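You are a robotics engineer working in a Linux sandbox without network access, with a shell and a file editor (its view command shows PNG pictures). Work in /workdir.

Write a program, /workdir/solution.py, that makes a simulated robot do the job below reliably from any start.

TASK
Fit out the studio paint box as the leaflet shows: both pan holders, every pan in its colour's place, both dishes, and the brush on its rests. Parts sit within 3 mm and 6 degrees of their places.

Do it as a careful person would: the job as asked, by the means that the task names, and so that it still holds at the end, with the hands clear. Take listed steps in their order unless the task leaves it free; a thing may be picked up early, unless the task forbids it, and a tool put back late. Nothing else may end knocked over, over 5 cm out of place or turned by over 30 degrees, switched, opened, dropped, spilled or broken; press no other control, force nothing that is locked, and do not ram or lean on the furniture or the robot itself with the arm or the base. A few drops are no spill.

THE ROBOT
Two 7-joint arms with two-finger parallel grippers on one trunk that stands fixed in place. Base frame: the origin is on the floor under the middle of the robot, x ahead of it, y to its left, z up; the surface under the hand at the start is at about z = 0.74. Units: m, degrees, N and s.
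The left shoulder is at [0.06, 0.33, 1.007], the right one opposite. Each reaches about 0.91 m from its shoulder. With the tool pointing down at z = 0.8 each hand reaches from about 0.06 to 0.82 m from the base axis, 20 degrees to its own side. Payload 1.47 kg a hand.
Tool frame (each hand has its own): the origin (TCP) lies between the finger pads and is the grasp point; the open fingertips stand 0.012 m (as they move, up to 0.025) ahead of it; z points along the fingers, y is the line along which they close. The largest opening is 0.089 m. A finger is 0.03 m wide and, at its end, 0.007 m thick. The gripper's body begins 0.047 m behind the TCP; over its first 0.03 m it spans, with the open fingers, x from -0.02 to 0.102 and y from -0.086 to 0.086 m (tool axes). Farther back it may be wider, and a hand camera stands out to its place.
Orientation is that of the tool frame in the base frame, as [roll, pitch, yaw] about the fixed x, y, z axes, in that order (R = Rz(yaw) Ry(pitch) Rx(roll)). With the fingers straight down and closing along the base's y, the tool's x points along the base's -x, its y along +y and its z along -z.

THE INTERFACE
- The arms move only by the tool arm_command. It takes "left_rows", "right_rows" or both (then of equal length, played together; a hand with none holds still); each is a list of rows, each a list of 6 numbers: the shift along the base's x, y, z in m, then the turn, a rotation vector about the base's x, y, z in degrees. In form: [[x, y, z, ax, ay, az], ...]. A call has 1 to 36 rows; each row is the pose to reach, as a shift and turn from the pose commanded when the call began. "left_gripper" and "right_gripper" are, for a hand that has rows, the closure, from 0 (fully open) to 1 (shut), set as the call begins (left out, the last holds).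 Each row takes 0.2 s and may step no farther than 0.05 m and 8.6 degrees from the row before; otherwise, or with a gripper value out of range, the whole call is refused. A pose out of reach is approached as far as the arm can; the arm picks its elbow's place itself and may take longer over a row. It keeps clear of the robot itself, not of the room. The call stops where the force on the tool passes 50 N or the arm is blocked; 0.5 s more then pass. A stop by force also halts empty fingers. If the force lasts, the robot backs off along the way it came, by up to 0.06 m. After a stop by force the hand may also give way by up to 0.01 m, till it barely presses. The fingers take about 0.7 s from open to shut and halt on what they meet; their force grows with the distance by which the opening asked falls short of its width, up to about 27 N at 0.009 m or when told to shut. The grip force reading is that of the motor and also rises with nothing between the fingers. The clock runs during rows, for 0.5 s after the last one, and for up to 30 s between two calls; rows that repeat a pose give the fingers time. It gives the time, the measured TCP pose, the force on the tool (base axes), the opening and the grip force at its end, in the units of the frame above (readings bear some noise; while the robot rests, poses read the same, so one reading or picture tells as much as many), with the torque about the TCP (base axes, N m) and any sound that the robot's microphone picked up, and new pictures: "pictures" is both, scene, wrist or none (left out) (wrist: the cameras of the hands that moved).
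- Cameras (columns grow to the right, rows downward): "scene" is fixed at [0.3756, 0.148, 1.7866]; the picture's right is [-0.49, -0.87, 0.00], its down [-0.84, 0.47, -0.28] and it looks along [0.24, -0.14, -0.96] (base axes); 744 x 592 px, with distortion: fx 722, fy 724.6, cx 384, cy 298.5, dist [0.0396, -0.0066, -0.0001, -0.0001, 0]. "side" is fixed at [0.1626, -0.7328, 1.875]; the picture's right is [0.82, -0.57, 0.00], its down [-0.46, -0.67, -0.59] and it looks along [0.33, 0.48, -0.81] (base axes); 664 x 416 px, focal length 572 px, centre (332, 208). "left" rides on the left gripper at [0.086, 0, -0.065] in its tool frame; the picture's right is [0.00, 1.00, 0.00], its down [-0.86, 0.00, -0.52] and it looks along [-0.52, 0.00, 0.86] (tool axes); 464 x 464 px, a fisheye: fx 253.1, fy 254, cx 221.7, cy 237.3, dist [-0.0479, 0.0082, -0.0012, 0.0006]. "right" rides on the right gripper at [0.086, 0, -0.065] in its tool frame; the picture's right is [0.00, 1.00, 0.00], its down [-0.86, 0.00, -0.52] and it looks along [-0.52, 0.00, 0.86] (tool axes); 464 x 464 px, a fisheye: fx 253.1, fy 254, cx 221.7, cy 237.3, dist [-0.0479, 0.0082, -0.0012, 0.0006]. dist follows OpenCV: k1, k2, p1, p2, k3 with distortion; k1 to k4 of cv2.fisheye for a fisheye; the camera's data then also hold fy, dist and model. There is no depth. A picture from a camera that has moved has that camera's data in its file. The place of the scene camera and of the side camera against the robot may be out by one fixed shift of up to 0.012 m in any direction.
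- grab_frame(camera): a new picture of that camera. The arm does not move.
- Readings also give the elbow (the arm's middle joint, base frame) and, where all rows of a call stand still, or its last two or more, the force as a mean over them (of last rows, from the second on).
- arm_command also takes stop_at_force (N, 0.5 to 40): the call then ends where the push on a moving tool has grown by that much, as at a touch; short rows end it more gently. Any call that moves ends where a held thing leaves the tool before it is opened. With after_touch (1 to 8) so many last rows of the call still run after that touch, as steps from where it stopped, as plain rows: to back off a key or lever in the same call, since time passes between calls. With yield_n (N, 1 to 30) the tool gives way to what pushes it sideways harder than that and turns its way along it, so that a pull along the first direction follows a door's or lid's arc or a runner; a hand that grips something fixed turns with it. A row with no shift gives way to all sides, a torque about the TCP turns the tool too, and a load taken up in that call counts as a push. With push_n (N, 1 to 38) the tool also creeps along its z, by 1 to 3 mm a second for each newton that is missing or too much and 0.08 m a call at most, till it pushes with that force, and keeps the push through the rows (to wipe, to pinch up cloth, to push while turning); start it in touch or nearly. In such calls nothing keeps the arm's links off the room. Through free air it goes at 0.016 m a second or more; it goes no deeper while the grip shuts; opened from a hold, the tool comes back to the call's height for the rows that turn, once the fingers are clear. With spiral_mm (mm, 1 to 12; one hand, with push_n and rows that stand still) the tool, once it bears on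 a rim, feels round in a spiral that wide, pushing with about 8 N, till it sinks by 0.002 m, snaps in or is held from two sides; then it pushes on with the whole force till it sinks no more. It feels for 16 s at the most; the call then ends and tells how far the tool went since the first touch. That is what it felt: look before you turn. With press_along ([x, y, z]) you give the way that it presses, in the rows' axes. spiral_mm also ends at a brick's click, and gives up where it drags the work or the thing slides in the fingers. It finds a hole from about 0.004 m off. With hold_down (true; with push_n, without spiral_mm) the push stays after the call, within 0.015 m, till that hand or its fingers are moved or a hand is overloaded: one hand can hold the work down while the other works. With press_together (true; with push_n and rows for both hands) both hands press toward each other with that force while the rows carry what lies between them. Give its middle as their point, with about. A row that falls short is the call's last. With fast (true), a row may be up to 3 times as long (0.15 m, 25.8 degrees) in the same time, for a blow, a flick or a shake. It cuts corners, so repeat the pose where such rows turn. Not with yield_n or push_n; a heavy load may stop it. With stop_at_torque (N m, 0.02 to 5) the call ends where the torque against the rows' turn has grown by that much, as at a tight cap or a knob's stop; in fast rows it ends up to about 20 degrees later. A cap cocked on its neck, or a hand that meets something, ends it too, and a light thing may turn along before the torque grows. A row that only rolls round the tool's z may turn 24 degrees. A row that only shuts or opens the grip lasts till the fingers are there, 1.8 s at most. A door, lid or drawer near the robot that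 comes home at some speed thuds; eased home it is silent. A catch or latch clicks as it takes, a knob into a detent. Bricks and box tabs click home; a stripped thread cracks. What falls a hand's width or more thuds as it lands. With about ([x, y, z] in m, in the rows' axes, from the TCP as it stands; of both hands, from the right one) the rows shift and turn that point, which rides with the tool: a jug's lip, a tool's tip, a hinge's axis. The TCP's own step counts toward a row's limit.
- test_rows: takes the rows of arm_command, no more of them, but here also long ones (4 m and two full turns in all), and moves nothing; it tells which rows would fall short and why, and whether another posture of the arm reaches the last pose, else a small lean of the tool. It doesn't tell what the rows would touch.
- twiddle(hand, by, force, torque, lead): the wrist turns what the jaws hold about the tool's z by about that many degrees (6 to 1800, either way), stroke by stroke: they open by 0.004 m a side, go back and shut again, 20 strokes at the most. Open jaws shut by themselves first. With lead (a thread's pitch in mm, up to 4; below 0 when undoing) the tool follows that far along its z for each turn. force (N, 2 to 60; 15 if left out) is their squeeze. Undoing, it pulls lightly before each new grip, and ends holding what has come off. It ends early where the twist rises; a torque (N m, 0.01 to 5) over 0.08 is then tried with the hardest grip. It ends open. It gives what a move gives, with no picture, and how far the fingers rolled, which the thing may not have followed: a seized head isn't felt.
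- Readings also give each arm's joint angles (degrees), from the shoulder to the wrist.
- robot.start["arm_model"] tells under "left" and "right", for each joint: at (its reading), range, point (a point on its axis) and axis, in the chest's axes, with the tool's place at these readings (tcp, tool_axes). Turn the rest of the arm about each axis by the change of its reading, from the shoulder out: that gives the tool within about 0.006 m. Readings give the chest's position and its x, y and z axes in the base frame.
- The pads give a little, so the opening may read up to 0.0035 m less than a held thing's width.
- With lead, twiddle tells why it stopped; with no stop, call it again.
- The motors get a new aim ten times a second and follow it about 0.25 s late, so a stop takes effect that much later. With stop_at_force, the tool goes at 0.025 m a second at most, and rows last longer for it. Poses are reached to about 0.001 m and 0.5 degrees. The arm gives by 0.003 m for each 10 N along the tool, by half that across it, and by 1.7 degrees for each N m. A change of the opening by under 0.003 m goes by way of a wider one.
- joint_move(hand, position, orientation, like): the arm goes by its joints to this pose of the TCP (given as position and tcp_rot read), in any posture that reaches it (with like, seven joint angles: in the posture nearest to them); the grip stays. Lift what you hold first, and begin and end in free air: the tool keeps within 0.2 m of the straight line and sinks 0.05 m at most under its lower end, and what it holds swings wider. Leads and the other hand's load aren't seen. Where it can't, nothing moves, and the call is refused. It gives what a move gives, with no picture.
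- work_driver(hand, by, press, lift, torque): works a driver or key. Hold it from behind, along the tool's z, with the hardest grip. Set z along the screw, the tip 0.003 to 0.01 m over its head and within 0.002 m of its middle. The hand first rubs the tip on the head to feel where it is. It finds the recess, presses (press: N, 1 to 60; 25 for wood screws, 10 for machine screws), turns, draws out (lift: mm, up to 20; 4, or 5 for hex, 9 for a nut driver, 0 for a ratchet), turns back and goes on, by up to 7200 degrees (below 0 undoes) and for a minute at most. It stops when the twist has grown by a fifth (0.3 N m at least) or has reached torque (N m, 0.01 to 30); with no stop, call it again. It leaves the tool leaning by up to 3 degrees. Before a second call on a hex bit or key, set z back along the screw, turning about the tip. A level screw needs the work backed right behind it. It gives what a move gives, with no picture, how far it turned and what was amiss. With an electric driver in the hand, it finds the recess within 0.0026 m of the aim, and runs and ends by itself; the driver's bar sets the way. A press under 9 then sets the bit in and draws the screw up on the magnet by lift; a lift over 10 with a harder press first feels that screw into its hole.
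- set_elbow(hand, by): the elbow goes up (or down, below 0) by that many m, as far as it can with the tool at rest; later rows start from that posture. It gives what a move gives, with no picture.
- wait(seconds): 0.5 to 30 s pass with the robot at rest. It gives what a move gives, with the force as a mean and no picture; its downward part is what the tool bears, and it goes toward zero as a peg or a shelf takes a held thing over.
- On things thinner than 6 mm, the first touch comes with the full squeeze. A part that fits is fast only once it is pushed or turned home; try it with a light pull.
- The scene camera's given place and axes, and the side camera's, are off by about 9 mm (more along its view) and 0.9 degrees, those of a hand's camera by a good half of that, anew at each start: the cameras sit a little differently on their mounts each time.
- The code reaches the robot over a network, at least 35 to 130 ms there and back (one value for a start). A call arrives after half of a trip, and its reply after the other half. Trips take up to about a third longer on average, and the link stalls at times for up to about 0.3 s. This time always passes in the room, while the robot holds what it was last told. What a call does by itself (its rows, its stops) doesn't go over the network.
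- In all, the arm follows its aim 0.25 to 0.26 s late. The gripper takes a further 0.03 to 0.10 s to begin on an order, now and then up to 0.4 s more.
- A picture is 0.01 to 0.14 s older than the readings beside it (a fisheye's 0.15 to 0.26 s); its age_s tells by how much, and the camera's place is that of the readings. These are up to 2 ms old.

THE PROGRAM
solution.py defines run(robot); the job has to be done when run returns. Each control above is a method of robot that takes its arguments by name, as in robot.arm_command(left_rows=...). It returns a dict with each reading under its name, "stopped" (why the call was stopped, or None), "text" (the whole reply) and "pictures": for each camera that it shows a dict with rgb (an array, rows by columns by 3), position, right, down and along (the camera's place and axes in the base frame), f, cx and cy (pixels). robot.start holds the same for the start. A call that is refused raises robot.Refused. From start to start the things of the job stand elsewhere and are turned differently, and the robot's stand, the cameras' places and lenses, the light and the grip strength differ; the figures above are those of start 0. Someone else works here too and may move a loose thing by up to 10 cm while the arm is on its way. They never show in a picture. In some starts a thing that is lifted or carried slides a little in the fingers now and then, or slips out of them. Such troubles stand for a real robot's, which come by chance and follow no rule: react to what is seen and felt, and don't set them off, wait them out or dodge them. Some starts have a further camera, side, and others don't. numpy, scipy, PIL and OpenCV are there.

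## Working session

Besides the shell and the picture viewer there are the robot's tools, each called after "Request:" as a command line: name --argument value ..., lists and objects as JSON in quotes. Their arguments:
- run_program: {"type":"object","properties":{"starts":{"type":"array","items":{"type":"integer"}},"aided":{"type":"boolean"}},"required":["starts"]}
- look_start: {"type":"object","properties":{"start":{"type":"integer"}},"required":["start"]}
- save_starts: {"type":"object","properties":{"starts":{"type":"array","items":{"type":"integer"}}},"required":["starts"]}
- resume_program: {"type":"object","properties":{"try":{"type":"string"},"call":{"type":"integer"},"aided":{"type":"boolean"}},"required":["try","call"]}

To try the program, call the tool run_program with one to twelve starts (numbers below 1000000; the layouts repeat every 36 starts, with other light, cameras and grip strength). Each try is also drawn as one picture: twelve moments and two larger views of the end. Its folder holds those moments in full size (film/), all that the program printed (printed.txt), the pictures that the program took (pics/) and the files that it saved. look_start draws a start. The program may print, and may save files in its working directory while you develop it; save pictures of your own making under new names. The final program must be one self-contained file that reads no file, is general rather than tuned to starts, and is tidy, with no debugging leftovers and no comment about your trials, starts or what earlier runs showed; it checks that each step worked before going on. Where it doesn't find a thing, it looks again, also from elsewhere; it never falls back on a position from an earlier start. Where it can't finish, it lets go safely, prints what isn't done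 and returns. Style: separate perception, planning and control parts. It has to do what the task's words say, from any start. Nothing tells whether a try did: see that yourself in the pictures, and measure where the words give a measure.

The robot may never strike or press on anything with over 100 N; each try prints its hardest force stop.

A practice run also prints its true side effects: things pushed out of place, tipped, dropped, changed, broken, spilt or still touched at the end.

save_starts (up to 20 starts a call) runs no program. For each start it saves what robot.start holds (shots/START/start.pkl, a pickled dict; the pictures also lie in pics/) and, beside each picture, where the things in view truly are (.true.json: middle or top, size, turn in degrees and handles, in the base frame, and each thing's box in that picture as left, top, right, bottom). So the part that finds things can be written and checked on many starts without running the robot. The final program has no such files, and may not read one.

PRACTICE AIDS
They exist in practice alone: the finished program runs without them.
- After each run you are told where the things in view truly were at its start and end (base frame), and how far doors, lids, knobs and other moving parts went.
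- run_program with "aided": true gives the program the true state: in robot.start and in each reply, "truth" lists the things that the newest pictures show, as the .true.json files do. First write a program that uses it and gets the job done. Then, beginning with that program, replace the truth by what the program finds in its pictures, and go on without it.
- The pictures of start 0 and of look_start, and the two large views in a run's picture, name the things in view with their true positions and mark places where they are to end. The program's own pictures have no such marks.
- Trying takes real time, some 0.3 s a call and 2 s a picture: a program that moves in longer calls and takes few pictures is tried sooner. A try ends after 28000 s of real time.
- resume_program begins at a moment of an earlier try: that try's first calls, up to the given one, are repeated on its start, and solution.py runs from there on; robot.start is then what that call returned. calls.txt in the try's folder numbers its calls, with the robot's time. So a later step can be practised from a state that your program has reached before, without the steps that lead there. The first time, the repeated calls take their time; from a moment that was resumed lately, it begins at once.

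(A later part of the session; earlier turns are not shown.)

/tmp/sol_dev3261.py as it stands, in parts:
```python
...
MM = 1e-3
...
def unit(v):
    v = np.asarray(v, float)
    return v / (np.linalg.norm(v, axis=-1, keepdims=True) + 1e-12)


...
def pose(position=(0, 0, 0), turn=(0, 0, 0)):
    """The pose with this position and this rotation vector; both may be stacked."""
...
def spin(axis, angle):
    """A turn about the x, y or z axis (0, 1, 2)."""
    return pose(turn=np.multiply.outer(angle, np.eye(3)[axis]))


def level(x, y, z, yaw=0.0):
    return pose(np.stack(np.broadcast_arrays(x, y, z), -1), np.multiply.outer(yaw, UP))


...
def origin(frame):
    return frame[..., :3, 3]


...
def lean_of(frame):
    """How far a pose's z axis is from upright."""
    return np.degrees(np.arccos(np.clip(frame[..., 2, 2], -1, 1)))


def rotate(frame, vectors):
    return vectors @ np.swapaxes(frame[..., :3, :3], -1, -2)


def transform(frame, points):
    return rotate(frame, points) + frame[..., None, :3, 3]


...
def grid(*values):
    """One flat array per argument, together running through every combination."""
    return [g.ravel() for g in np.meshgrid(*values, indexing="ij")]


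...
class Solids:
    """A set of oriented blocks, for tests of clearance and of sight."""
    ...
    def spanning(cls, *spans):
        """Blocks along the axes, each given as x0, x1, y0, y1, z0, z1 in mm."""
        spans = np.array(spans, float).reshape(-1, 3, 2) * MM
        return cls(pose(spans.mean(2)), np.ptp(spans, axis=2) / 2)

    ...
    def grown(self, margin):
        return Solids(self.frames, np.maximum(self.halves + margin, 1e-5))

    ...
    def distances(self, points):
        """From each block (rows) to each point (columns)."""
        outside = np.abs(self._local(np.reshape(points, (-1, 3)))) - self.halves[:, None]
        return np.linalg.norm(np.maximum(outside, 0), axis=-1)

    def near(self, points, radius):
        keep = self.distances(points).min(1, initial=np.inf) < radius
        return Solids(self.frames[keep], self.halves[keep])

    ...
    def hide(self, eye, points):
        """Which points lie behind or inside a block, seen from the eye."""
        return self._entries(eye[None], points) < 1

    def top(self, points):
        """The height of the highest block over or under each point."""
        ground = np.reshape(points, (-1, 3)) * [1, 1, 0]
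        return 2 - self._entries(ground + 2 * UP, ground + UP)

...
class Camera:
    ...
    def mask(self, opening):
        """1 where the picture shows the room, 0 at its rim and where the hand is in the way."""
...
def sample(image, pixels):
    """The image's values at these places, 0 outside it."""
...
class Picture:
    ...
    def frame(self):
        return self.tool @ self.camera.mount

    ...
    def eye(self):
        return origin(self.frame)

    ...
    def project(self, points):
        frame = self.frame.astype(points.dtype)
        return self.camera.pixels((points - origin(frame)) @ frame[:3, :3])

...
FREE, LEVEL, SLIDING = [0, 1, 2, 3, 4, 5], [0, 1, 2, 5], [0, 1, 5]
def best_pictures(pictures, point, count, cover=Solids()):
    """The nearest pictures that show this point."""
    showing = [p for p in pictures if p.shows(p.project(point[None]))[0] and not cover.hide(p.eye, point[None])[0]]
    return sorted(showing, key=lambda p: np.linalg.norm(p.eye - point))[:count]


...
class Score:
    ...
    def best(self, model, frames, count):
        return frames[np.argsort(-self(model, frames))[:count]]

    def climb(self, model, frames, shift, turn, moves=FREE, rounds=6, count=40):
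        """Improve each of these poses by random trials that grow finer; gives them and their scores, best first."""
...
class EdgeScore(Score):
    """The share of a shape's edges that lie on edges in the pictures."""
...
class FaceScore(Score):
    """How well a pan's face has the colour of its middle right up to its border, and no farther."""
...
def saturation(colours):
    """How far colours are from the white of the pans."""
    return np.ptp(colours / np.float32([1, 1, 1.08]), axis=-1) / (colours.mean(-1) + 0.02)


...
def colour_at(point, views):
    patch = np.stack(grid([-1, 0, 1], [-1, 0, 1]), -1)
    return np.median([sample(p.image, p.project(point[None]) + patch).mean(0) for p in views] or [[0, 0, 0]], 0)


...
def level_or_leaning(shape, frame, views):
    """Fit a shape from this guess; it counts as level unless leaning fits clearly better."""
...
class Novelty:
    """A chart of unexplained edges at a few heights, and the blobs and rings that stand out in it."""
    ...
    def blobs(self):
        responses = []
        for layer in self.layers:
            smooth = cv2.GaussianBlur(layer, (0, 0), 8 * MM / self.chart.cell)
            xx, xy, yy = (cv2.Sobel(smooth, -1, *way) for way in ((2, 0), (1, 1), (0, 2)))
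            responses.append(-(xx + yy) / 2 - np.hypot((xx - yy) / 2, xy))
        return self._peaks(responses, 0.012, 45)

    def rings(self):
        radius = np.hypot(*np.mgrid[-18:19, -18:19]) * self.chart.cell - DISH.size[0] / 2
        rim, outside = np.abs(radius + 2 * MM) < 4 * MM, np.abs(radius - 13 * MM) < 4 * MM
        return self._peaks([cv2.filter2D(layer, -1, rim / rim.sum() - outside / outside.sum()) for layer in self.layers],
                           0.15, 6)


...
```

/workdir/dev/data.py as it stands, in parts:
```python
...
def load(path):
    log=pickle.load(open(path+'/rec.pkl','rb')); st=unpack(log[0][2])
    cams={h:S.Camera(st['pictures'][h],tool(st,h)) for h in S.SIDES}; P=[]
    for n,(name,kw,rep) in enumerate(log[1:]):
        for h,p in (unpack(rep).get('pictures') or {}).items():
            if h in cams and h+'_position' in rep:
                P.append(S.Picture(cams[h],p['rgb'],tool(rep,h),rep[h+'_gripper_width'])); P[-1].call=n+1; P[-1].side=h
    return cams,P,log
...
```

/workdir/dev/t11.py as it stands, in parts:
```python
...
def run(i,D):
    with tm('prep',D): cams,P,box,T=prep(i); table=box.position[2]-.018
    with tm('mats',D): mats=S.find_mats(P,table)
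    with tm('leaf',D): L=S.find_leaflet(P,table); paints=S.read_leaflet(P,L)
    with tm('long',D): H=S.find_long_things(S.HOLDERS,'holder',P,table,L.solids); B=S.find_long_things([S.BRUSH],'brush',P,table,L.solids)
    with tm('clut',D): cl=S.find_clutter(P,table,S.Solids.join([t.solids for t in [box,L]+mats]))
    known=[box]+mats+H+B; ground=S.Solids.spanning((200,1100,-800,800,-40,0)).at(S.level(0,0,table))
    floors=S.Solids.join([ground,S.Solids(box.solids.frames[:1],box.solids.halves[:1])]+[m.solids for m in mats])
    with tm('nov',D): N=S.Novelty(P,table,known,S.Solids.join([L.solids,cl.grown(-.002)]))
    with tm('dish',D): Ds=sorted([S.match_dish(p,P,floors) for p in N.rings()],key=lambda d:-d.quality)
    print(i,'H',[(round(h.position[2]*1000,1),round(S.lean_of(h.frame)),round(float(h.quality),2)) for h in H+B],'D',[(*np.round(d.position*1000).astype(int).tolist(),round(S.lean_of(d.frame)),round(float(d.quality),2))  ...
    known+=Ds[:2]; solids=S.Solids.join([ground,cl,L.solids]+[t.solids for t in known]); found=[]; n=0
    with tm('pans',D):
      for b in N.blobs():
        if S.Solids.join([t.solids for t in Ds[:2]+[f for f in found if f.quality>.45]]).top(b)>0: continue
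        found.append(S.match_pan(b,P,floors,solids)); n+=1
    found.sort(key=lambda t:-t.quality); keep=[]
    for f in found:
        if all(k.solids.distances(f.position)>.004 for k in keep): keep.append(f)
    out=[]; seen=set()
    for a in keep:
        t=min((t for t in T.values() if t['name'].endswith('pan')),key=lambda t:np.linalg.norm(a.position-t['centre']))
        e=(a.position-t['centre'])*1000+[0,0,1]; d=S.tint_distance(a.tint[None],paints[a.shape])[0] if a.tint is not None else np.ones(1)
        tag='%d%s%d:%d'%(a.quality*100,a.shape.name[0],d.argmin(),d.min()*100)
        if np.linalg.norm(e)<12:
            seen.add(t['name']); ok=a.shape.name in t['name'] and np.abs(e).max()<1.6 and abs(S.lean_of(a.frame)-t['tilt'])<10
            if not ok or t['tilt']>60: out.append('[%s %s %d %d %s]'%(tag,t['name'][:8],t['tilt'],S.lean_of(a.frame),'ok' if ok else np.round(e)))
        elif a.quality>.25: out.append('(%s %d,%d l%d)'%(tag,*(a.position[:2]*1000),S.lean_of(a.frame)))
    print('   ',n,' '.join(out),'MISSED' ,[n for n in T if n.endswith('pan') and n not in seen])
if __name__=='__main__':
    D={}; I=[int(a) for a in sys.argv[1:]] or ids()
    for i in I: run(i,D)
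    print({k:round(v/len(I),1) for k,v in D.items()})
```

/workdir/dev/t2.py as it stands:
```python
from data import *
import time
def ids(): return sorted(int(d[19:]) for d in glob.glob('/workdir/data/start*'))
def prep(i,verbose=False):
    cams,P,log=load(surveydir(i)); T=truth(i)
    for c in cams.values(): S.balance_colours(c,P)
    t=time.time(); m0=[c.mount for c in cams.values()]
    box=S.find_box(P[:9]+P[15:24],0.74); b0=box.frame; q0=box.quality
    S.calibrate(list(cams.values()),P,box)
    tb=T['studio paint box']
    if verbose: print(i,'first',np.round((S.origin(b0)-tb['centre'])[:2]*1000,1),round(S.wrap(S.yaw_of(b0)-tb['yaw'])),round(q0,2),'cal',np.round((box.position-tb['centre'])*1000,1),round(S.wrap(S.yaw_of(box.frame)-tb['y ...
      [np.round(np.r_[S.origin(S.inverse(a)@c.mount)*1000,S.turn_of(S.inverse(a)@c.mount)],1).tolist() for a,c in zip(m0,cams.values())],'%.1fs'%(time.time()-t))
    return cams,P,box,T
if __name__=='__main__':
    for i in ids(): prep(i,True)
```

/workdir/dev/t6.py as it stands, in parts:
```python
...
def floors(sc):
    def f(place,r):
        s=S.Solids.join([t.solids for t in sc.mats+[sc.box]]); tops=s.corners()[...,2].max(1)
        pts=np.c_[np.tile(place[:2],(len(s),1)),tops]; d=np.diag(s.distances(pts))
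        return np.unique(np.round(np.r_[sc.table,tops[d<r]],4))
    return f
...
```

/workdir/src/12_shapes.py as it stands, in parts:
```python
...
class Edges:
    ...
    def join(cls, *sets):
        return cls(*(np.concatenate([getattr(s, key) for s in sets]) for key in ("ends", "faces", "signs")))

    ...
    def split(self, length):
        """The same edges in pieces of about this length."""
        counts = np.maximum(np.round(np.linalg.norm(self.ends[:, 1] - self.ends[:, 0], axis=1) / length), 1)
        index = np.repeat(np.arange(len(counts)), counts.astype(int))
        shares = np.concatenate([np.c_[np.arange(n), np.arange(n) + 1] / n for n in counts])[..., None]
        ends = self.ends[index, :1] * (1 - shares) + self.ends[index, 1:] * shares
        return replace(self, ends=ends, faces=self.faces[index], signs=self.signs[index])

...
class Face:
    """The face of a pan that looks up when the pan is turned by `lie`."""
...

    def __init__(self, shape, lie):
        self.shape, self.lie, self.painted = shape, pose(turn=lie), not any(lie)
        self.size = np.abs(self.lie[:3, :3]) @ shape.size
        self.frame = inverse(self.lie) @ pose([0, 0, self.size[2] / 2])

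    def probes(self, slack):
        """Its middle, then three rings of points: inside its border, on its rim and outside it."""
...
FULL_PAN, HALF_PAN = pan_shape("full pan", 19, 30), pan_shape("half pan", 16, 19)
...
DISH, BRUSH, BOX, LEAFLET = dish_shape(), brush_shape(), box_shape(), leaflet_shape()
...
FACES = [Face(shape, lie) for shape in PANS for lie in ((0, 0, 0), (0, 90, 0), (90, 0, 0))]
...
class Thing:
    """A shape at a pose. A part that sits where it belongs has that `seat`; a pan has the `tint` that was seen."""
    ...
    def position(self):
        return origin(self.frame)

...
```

```bash
cd /workdir
cat > src/26_pans.py <<'E'
# ----------------------------------------------------------------------------------------------
# Perception: pans and dishes, found where a small patch of even colour has a closed border
# ----------------------------------------------------------------------------------------------

def even_patches(picture, floors, cover):
    """Where such patches lie if they are a pan's height over the ground, and their areas (mm2)."""
    image = cv2.GaussianBlur(picture.image, (0, 0), 0.8)
    slope = np.sqrt(sum(cv2.Sobel(image, -1, *way) ** 2 for way in ((1, 0), (0, 1))).mean(2)) / 8 / (image.mean(2) + 0.4)
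    patches = []
    for limit in (0.015, 0.035):
        even = (slope < limit) | (picture.camera.mask(picture.opening) == 0)
        _, _, stats, middles = cv2.connectedComponentsWithStats(even.astype(np.uint8), connectivity=4)
        compact = (stats[:, 4] >= 8) & (stats[:, 4] > 0.3 * stats[:, 2] * stats[:, 3])
        patches.append(np.c_[middles, stats[:, 4]][compact])
    patches = np.concatenate(patches)
    rays = rotate(picture.frame, picture.camera.rays(patches[:, :2]))
    rays, counts = rays[rays[:, 2] < -0.45], patches[rays[:, 2] < -0.45, 2]
    points = np.tile(origin(floors.frames[0]), (len(rays), 1))
    for _ in range(3):
        ranges = (floors.top(points) + 11 * MM - picture.eye[2]) / rays[:, 2]
        points = picture.eye + rays * ranges[:, None]
    areas = counts * (ranges / picture.camera.focal[0] / MM) ** 2 / -rays[:, 2]
    return np.c_[points, areas][(ranges < 0.42) & ~cover.hide(picture.eye, points)]


def agreed_spots(patches, areas, radius, least):
    """Where at least so many pictures have a patch whose area lies within these bounds, the surest first."""
    kept = [p[(areas[0] < p[:, 3]) & (p[:, 3] < areas[1]), :3] for p in patches]
    points, sources = np.concatenate(kept), np.repeat(np.arange(len(kept)), [len(k) for k in kept])
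    together = np.linalg.norm(points[:, None, :2] - points[:, :2], axis=2) < radius
    votes = np.array([len(set(sources[row])) for row in together], int)
    spots = []
    for index in np.argsort(-votes)[:np.sum(votes >= least)]:
        spot = points[together[index]].mean(0)
        if all(np.linalg.norm((spot - other)[:2]) > 1.25 * radius for other in spots):
            spots.append(spot)
    return spots


def match_dish(spot, pictures, floors):
    views = best_pictures(pictures, spot, 5)
    x, y, lift = grid(np.arange(-10, 11, 2.5) * MM, np.arange(-10, 11, 2.5) * MM, np.arange(4, 20, 3) * MM)
    frames = level(spot[0] + x, spot[1] + y, floors.top(spot) + lift)
    rough, fine = EdgeScore(views, 2.0), EdgeScore(views)
    frames, _ = rough.climb(DISH.edges, rough.best(DISH.edges, frames, 5), 1.2 * MM, 7, rounds=3, count=30)
    frames, _ = fine.climb(DISH.edges, frames, 0.7 * MM, 4, rounds=4, count=30)
    return level_or_leaning(DISH, frames[0], views)


LEANS = pose(turn=[(25, 0, 0), (-25, 0, 0), (0, 35, 0), (0, -35, 0)])


def depth_below(shape, frame):
    """How far a shape's body reaches below its origin at this pose."""
    return np.abs(frame[..., 2, :3]) @ shape.size / 2


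def match_pan(spot, pictures, floors, solids):
    """The pan that the pictures show best near a spot: level on any face, or leaning where the ground is uneven."""
    x, y, yaw = grid(np.arange(-6, 7, 3) * MM, np.arange(-6, 7, 3) * MM, np.arange(0, 180, 15))
    around = np.c_[x, y, 0 * x]
    solids, floor = solids.near(spot, 0.15), floors.top(spot + around)
    lowest = floors.top(spot + 3 * around[::12]).min()
    uneven = solids.top(spot + 3 * around[::12]).max() > lowest + 2 * MM
    views = best_pictures(pictures, np.r_[spot[:2], floor.max() + 10 * MM], 5, solids)
    rough, fine = FaceScore(views[:3], 2.8), FaceScore(views)
    found = [Thing(HALF_PAN, pose(spot), 0.0)]

    def search(face, frames, moves, rounds, doubt):
        frames = frames[solids.near(spot, 40 * MM).distances(origin(frames)).min(0, initial=1) > 4 * MM]
        if len(frames):
            frames, scores = fine.climb(face, rough.best(face, frames, 4), 1.4 * MM, 6, moves, rounds, 5 * rounds)
            found.append(Thing(face.shape, frames[0], scores[0] - doubt))

    for face in FACES:
        flat = level(spot[0] + x, spot[1] + y, floor + face.size[2] / 2, yaw) @ face.lie
        search(face, flat, SLIDING, 5, 0 if face.painted else 0.04)
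        if face.painted and uneven:
            search(face, np.concatenate([level(spot[0] + x, spot[1] + y, lowest + depth_below(face.shape, lean), yaw)
                                         @ lean for lean in LEANS]), FREE, 8, 0.08)
    return read_paint(max(found, key=lambda pan: pan.quality), pictures, solids)


def read_paint(pan, pictures, solids):
    """Tell a pan's painted face from its white base, by colour or by a lighter rim; the pan is turned over to suit."""
    def look(frame):
        points = transform(frame @ face.frame, face.probes(0))
        facing = [p for p in pictures if unit(p.eye - points[0]) @ frame[:3, 2] > 0.3]
        views = best_pictures(facing, points[0], 5, solids)
        if not views:
            return 0.12 - 0.1 * (frame[2, 2] < -0.7), frame, None
        tint = colour_at(points[0], views)
        rim = np.median([np.quantile(sample(p.image, p.project(np.split(points[1:], 3)[1])).mean(1), 0.3) for p in views])
        return saturation(tint) + max(rim / (tint.mean() + 0.02) - 1, 0), frame, tint

    face = Face(pan.shape)
    a, b = look(pan.frame), look(pan.frame @ spin(1, 180)); pan.dbg = (round(float(a[0]), 2), round(float(b[0]), 2))
    _, pan.frame, pan.tint = max(a, b, key=lambda side: side[0])
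    return pan


def tint_distance(a, b):
    """Between every colour of a (rows) and of b (columns): mostly by hue, a little by lightness."""
    a, b = (np.c_[c / (c.sum(1, keepdims=True) + 0.01), 0.15 * np.log(c.mean(1) + 0.05)] for c in (a, b))
    return np.linalg.norm(a[:, None] - b, axis=2)


E
sed -i 's/    def __init__(self, shape, lie):/    def __init__(self, shape, lie=(0, 0, 0)):/' src/12_shapes.py
python - <<'E'
s=open('dev/t11.py').read()
s=s.replace("S.Solids.spanning((200,1100,-800,800,-40,0))","S.Solids.spanning((-500,2000,-2000,2000,-40,0))")
s=s.replace("N=S.Novelty(P,table,known,S.Solids.join([L.solids,cl.grown(-.002)]))","cv=S.Solids.join([t.solids for t in H+B+[L]]); A=[S.even_patches(p,floors,cv) for p in P[:9]+P[15:24]]")
s=s.replace("N.rings()","S.agreed_spots(A,(500,2600),.016,2)").replace("N.blobs()","S.agreed_spots(A,(25,560),.009,2)").replace("[ground,cl,L.solids]","[ground,L.solids]")
s=s.replace("print(i,'H',[(round(h.position[2]*1000,1),round(S.lean_of(h.frame)),round(float(h.quality),2)) for h in H+B],'D',[(*np.round(d.position*1000).astype(int).tolist(),round(S.lean_of(d.frame)),round(float(d.quality),2)) for d in Ds[:3]])","print(i,'D',[(round(S.lean_of(d.frame)),round(float(d.quality),2)) for d in Ds[:3]],end='')")
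s=s.replace("tag='%d%s%d:%d'%(a.quality*100,a.shape.name[0],d.argmin(),d.min()*100)","tag='%d%s%d:%d'%(a.quality*100,a.shape.name[0],d.argmin(),d.min()*100)+(' %s'%(a.dbg,) if S.lean_of(a.frame)>60 or d.argmin()==6 and a.shape is S.HALF_PAN else '')").replace("a.quality>.25","a.quality>.3")
open('dev/t11.py','w').write(s)
E
cd dev; export OMP_NUM_THREADS=1; (python t11.py 0 3 4 6 7 8 9 11 > /tmp/a.txt 2>&1 & python t11.py 14 16 19 21 22 26 29 > /tmp/b.txt 2>&1; wait); cat /tmp/a.txt /tmp/b.txt
```

```text
0 D [(0, 0.59), (0, 0.54), (13, 0.3)]    23 (79h7:6 (0.11, 1.37) 573,-441 l90) [75h7:10 (0.19, 0.96) teal hal 90 90 ok] (54f4:15 761,284 l0) (51f4:16 761,163 l0) (50h6:2 (0.08, 0.02) 638,-315 l0) (50h2:5 646,54 l0) (41h6:4 (0.08, 0.02) 637,78 l15) (31h2:3 611,-152 l0) (31h2:8 567,57 l0) (30h6:4 (0.15, 0.02) 521,-555 l0) MISSED []
3 D [(0, 0.75), (0, 0.71), (22, 0.31)]    37 [99f1:15 (0.28, 1.55) orange f 90 90 ok] (97h7:1 701,6 l0) (55f4:18 711,211 l53) (54h6:2 (0.18, 0.02) 663,-336 l0) (49f3:21 711,331 l15) (49h2:4 641,104 l0) (45f3:15 504,102 l0) (42h2:4 498,-101 l0) (42h7:4 563,-408 l0) (38h7:4 585,-402 l0) (36h2:6 464,-447 l0) (30f3:16 635,-106 l0) MISSED []
4 D [(0, 0.72), (0, 0.69), (14, 0.24)]    28 [86h2:7 (1.45, 0.34) gold hal 90 89 ok] (85h7:1 590,-382 l0) (63h6:1 (0.2, 0.02) 669,-351 l0) (54f4:16 760,163 l0) (43f4:22 (0.9, 0.12) 596,-285 l67) (41h6:4 (0.42, 0.02) 556,-272 l0) (38h2:6 514,-496 l0) (33h2:6 365,-86 l0) (32h7:4 666,-534 l0) MISSED []
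6 D [(0, 0.73), (0, 0.69), (14, 0.3)]    33 (68h7:6 701,310 l0) (65h7:1 714,-379 l0) (54f4:15 711,188 l32) (50f3:21 711,330 l30) (49f4:17 711,210 l4) (47h6:1 (0.07, 0.02) 535,-161 l0) (45h2:4 625,-108 l0) (37f3:14 622,99 l0) (36f3:14 491,101 l0) (34f3:18 603,125 l16) (33h2:3 560,-107 l0) MISSED []
7 D [(0, 0.7), (0, 0.56), (14, 0.33)]    32 (98h7:3 781,62 l0) (49f3:16 762,362 l42) (47h2:3 713,-11 l0) (46h6:2 (0.21, 0.02) 514,-89 l0) (46f3:15 506,-18 l0) (44h2:6 499,117 l0) (44f4:17 764,241 l0) (43h7:6 708,-331 l34) (32f3:17 704,126 l0) MISSED []
8 D [(17, 0.74), (0, 0.72), (0, 0.26)]    46 (88h7:2 636,-161 l0) [74f4:16 (0.12, 0.23) green fu 90 90 ok] (61h6:1 (0.27, 0.02) 453,-110 l0) (57f4:15 711,435 l27) (50f4:16 711,288 l33) (49f4:15 711,310 l28) (49h2:3 626,-8 l0) (46h2:6 514,212 l0) (38h2:5 465,-345 l0) (38h6:4 (0.08, 0.02) 620,-28 l16) (37h2:6 582,206 l0) (37h6:4 (0.07, 0.02) 596,227 l17) (37h7:3 691,-19 l0) (35h6:3 (0.06, 0.02) 542,224 l0) (32f3:11 509,-517 l0) (30h2:5 562,-512 l0) (30h2:6 551,211 l0) MISSED []
9 D [(0, 0.7), (0, 0.58), (0, 0.36)]    31 (91h7:1 437,-230 l0) [79h7:9 (0.09, 1.07) teal hal 90 90 ok] (64h1:15 772,230 l5) [54f3:2 pink ful 35 38 [ 1. -0.  2.]] (49f4:16 713,163 l0) (48f3:14 389,-98 l0) (47f4:19 717,263 l32) (43h2:8 403,-38 l0) (42f3:14 427,34 l0) (40h2:8 395,-71 l0) (35h2:8 413,-1 l0) (35h2:5 464,-496 l0) (33f3:17 589,-144 l0) MISSED []
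11 D [(0, 0.68), (0, 0.57), (0, 0.36)]    32 (98h7:2 773,-19 l0) (56h6:2 (0.15, 0.02) 496,-426 l0) (52h2:6 688,38 l0) (51f4:16 764,261 l0) (50f4:15 761,161 l14) (42f3:15 542,-158 l0) (42f3:15 550,39 l0) (36h7:2 (0.21, 0.12) 616,-384 l72) (36h2:8 614,39 l0) (35h7:6 708,-309 l0) (33h6:3 (0.32, 0.02) 817,23 l0) (31h2:6 582,41 l0) MISSED []
{'prep': 1.3, 'mats': 0.9, 'leaf': 0.7, 'long': 4.7, 'clut': 0.1, 'nov': 0.2, 'dish': 1.2, 'pans': 6.2}
14 D [(0, 0.72), (0, 0.61), (0, 0.36)]    24 (82h0:100 (0.12, 0.05) 813,-318 l89) (56h6:2 (0.26, 0.02) 498,-366 l0) (45h0:7 761,154 l0) (38h2:7 549,-86 l0) (34f4:25 246,115 l0) (33f3:16 734,51 l0) (31h7:6 665,-534 l0) MISSED []
16 D [(0, 0.7), (0, 0.63), (25, 0.27)]    27 [94f4:15 (0.13, 0.73) purple f 90 90 ok] (93h7:3 485,-133 l0) [87f0:14 (1.58, 0.09) yellow f 90 89 ok] (51h6:2 (0.14, 0.02) 424,-296 l0) (51f6:18 761,209 l48) (49f4:17 762,110 l31) (46f4:17 792,268 l0) (35h2:4 515,-546 l0) (34h6:3 (0.08, 0.02) 578,16 l0) (33h6:3 (0.36, 0.02) 827,-69 l0) (32h6:6 (0.28, 0.02) 880,-317 l0) (31h2:6 584,-204 l0) (30h6:3 (0.46, 0.02) 827,-17 l0) MISSED []
19 D [(0, 0.69), (0, 0.59), (0, 0.36)]    39 (87h7:4 630,-60 l0) (83h7:1 (0.49, 0.32) 713,-291 l89) (61f4:16 711,436 l33) [59f3:3 pink ful 0 0 [-2.  0. -0.]] (53f4:15 710,289 l34) (44f3:15 484,202 l0) (42f3:17 618,1 l0) (36f3:10 469,-344 l0) (32f3:12 512,-521 l0) (31f3:17 599,-21 l36) (30h2:8 547,208 l0) MISSED []
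21 D [(19, 0.68), (0, 0.64), (16, 0.3)]    35 (94h7:2 844,-259 l0) [82f6:14 (1.41, 0.09) green fu 90 89 ok] (53f3:18 711,212 l48) (52f3:20 711,335 l24) (52h6:1 (0.07, 0.02) 646,-152 l0) (51f4:15 711,188 l32) (45h2:3 641,104 l0) (39h7:6 732,-407 l52) (36h2:5 500,104 l0) (36h2:2 620,104 l0) (36h6:6 (0.07, 0.02) 543,129 l29) (35h0:100 (0.08, 0.12) 598,128 l131) (34h2:5 579,104 l0) (33h2:3 616,-104 l0) (32h7:5 614,-483 l0) (32h2:4 513,-106 l0) MISSED []
22 D [(0, 0.68), (0, 0.55), (12, 0.3)]    39 (93h7:0 480,-106 l0) [81f0:13 (0.62, 1.24) yellow f 90 90 ok] (52f4:15 711,212 l48) (50h2:5 385,95 l0) (47f4:20 708,312 l37) (45h7:6 688,-388 l0) (40h2:3 382,71 l0) (39h0:100 (0.01, 0.02) 690,-139 l179) (39h2:3 379,21 l0) (38f3:16 579,-56 l0) (34h2:3 380,40 l0) (31h7:5 613,-482 l0) (31h2:5 465,-447 l0) MISSED []
26 D [(0, 0.76), (0, 0.64), (16, 0.28)]    33 (85h7:2 618,-470 l0) (59h6:1 (0.17, 0.02) 618,-371 l0) (53f4:21 710,280 l36) (49f3:22 711,158 l27) (49f4:23 708,139 l23) (46f3:15 545,46 l0) (44f4:16 716,290 l29) (43h7:4 872,-409 l0) (42f4:18 666,77 l0) (38f3:16 563,-158 l0) (38f3:17 677,56 l0) (36h2:6 465,-496 l0) (34h2:3 700,-146 l0) (34h7:7 616,-535 l0) MISSED []
29 D [(0, 0.69), (0, 0.56), (0, 0.37)]    34 [79f2:10 (0.12, 1.89) red full 90 90 ok] (72h6:4 (0.65, 0.02) 500,-443 l0) (55h6:1 (0.29, 0.02) 850,-358 l0) (53f3:20 711,280 l35) (52f4:17 710,162 l59) (37f3:16 635,53 l0) (36f3:17 635,76 l18) (35f3:17 665,-178 l0) (33f3:17 585,-180 l0) (31f3:10 468,-493 l0) (30h2:7 562,53 l0) (30f3:17 613,-180 l0) MISSED []
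{'prep': 1.3, 'mats': 0.9, 'leaf': 0.7, 'long': 4.7, 'clut': 0.1, 'nov': 0.2, 'dish': 1.2, 'pans': 6.2}
```

```bash
cd /workdir/dev && python - <<'E'
s=open('t11.py').read()
a=s.index("    out=[]; seen=set()"); b=s.index("if __name__")
s=s[:a]+'''    for a in keep:
        if a.quality<.3: continue
        t=min((t for t in T.values() if t['name'].endswith('pan')),key=lambda t:np.linalg.norm(a.position-t['centre']))
        e=np.linalg.norm(a.position-t['centre']); lean=S.lean_of(a.frame)
        if lean>60 and lean<120 and abs(lean-90)<2: continue
        f=S.Face(a.shape); pts=S.transform(a.frame@f.frame,f.probes(.0014)); V=S.best_pictures(P,pts[0],5,solids); F=[]
        for p in V:
            c=S.sample(p.image,p.project(pts)); ins,rim,out=np.split(c[1:],3); n=lambda x:np.sqrt(((x-c[0])**2).mean(1))
            st=np.maximum(np.maximum(n(rim),n(out))-n(ins),0); st=(1.6*st/(st+.3)).reshape(2,4,2).mean(1).ravel()
            F.append(np.r_[st,(rim.min(1)/(c[0].min()+.02)).reshape(2,4,2).mean(1).ravel(),((rim.min(1)+.05)/(np.maximum(c[0].min(),out.min(1))+.05)).reshape(2,4,2).mean(1).ravel(),n(ins).mean()])
        F=np.mean(F,0) if F else np.zeros(13)
        d=S.tint_distance(a.tint[None],paints[a.shape])[0] if a.tint is not None else np.ones(1)
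        ROW.append((i,e<.012,t['name'][:8] if e<.012 else '%s%d %d,%d'%(a.shape.name[0],d.argmin(),*a.position[:2]*1000),a.quality,F[:4].min(),F[4:8].min(),F[8:12].mean(),F[12],d.min(),lean))
ROW=[]
'''+s[b:]+"    pickle.dump(ROW,open('/tmp/row%d.pkl'%I[0],'wb'))\n"
open('t14.py','w').write(s)
E
export OMP_NUM_THREADS=1; (python t14.py 0 3 4 6 7 8 9 11 > /tmp/a.txt 2>&1 & python t14.py 14 16 19 21 22 26 29 > /tmp/b.txt 2>&1; wait); python - <<'E'
import pickle,numpy as np
R=pickle.load(open('/tmp/row0.pkl','rb'))+pickle.load(open('/tmp/row14.pkl','rb'))
import collections
g=collections.defaultdict(list)
for r in R:
    if r[1]: g[r[2]].append(r[3:9])
print('q minside minrim ridge rough tintd')
for k,v in g.items(): v=np.array(v); print('%-9s'%k,np.round(v.min(0)[:4],2),np.round(v.max(0)[4:],2))
for r in sorted([r for r in R if not r[1] and r[3]<.8],key=lambda r:-r[4])[:36]: print(r[0],r[2],np.round(r[3:9],2),round(r[9]))
E
```

```text
q minside minrim ridge rough tintd
cream ha  [0.66 0.59 0.8  0.95] [0.04 0.07]
brown ha  [0.59 0.59 1.98 1.08] [0.14 0.11]
pink ful  [0.53 0.32 0.85 1.02] [0.16 0.08]
yellow f  [0.63 0.61 2.09 0.99] [0.24 0.07]
red full  [0.71 0.55 2.17 1.01] [0.18 0.08]
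purple f  [0.55 0.44 1.51 0.95] [0.13 0.05]
green fu  [0.59 0.46 1.94 1.03] [0.14 0.07]
orange f  [0.63 0.48 2.15 1.01] [0.18 0.06]
gold hal  [0.56 0.47 1.66 0.93] [0.16 0.11]
blue hal  [0.63 0.55 1.09 1.05] [0.07 0.05]
blue ful  [0.62 0.62 2.03 1.  ] [0.15 0.08]
green ha  [0.53 0.46 1.48 1.05] [0.14 0.1 ]
teal hal  [0.58 0.43 2.03 0.97] [0.13 0.07]
grey hal  [0.56 0.41 1.15 1.11] [0.04 0.02]
29 h6 500,-443 [0.72 0.72 1.71 1.09 0.07 0.05] 0
8 h6 453,-110 [0.61 0.64 1.2  1.12 0.02 0.02] 0
29 h6 850,-358 [0.56 0.55 1.22 1.09 0.04 0.01] 0
6 h7 714,-379 [0.65 0.55 2.07 1.13 0.16 0.01] 0
9 h1 772,230 [0.65 0.54 2.24 0.73 0.07 0.15] 6
11 h6 496,-426 [0.57 0.54 1.15 1.04 0.05 0.03] 0
4 h6 669,-351 [0.64 0.53 1.19 1.25 0.03 0.02] 0
6 h7 701,310 [0.69 0.51 2.22 0.85 0.21 0.07] 0
14 h6 498,-366 [0.57 0.5  1.09 1.05 0.04 0.02] 0
7 h6 514,-89 [0.47 0.48 1.11 1.08 0.03 0.02] 0
26 h6 618,-371 [0.6  0.47 1.1  1.14 0.03 0.02] 0
16 h6 424,-296 [0.52 0.46 1.13 1.02 0.04 0.02] 0
6 h6 535,-161 [0.48 0.45 0.6  0.94 0.05 0.01] 0
21 h6 646,-152 [0.52 0.42 0.7  0.97 0.05 0.01] 0
3 h6 663,-336 [0.55 0.38 1.07 1.17 0.05 0.02] 0
22 h7 688,-388 [0.46 0.37 1.29 0.9  0.15 0.06] 0
8 h7 691,-19 [0.37 0.35 1.81 0.94 0.29 0.04] 0
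14 h0 761,154 [0.45 0.34 0.47 0.66 0.18 0.07] 0
16 h6 880,-317 [0.32 0.31 1.36 0.94 0.17 0.07] 0
16 f4 792,268 [0.47 0.3  1.55 0.86 0.13 0.18] 0
8 f4 711,288 [0.5  0.29 0.84 0.86 0.14 0.16] 33
4 h7 666,-534 [0.33 0.29 1.03 0.85 0.16 0.04] 0
16 h6 827,-69 [0.34 0.28 1.41 0.95 0.23 0.04] 0
19 f4 711,436 [0.62 0.27 1.14 0.8  0.1  0.16] 34
14 h7 665,-534 [0.32 0.27 1.2  0.89 0.15 0.06] 0
26 h7 616,-535 [0.34 0.27 1.02 0.88 0.13 0.08] 0
7 f3 704,126 [0.33 0.26 0.75 0.87 0.13 0.17] 0
11 h6 817,23 [0.33 0.26 1.35 0.95 0.21 0.03] 0
8 h6 542,224 [0.35 0.26 0.61 0.72 0.16 0.04] 0
4 f4 596,-285 [0.44 0.26 1.49 0.84 0.15 0.22] 68
21 h7 614,-483 [0.32 0.26 1.   0.89 0.15 0.06] 0
16 h6 827,-17 [0.31 0.25 1.25 0.93 0.19 0.04] 0
22 h7 613,-482 [0.32 0.24 1.23 0.89 0.16 0.05] 0
9 f3 427,34 [0.42 0.24 0.79 0.87 0.13 0.15] 0
0 h6 638,-315 [0.51 0.23 0.74 0.96 0.06 0.02] 0
4 h2 365,-86 [0.34 0.22 0.46 0.84 0.11 0.07] 0
```

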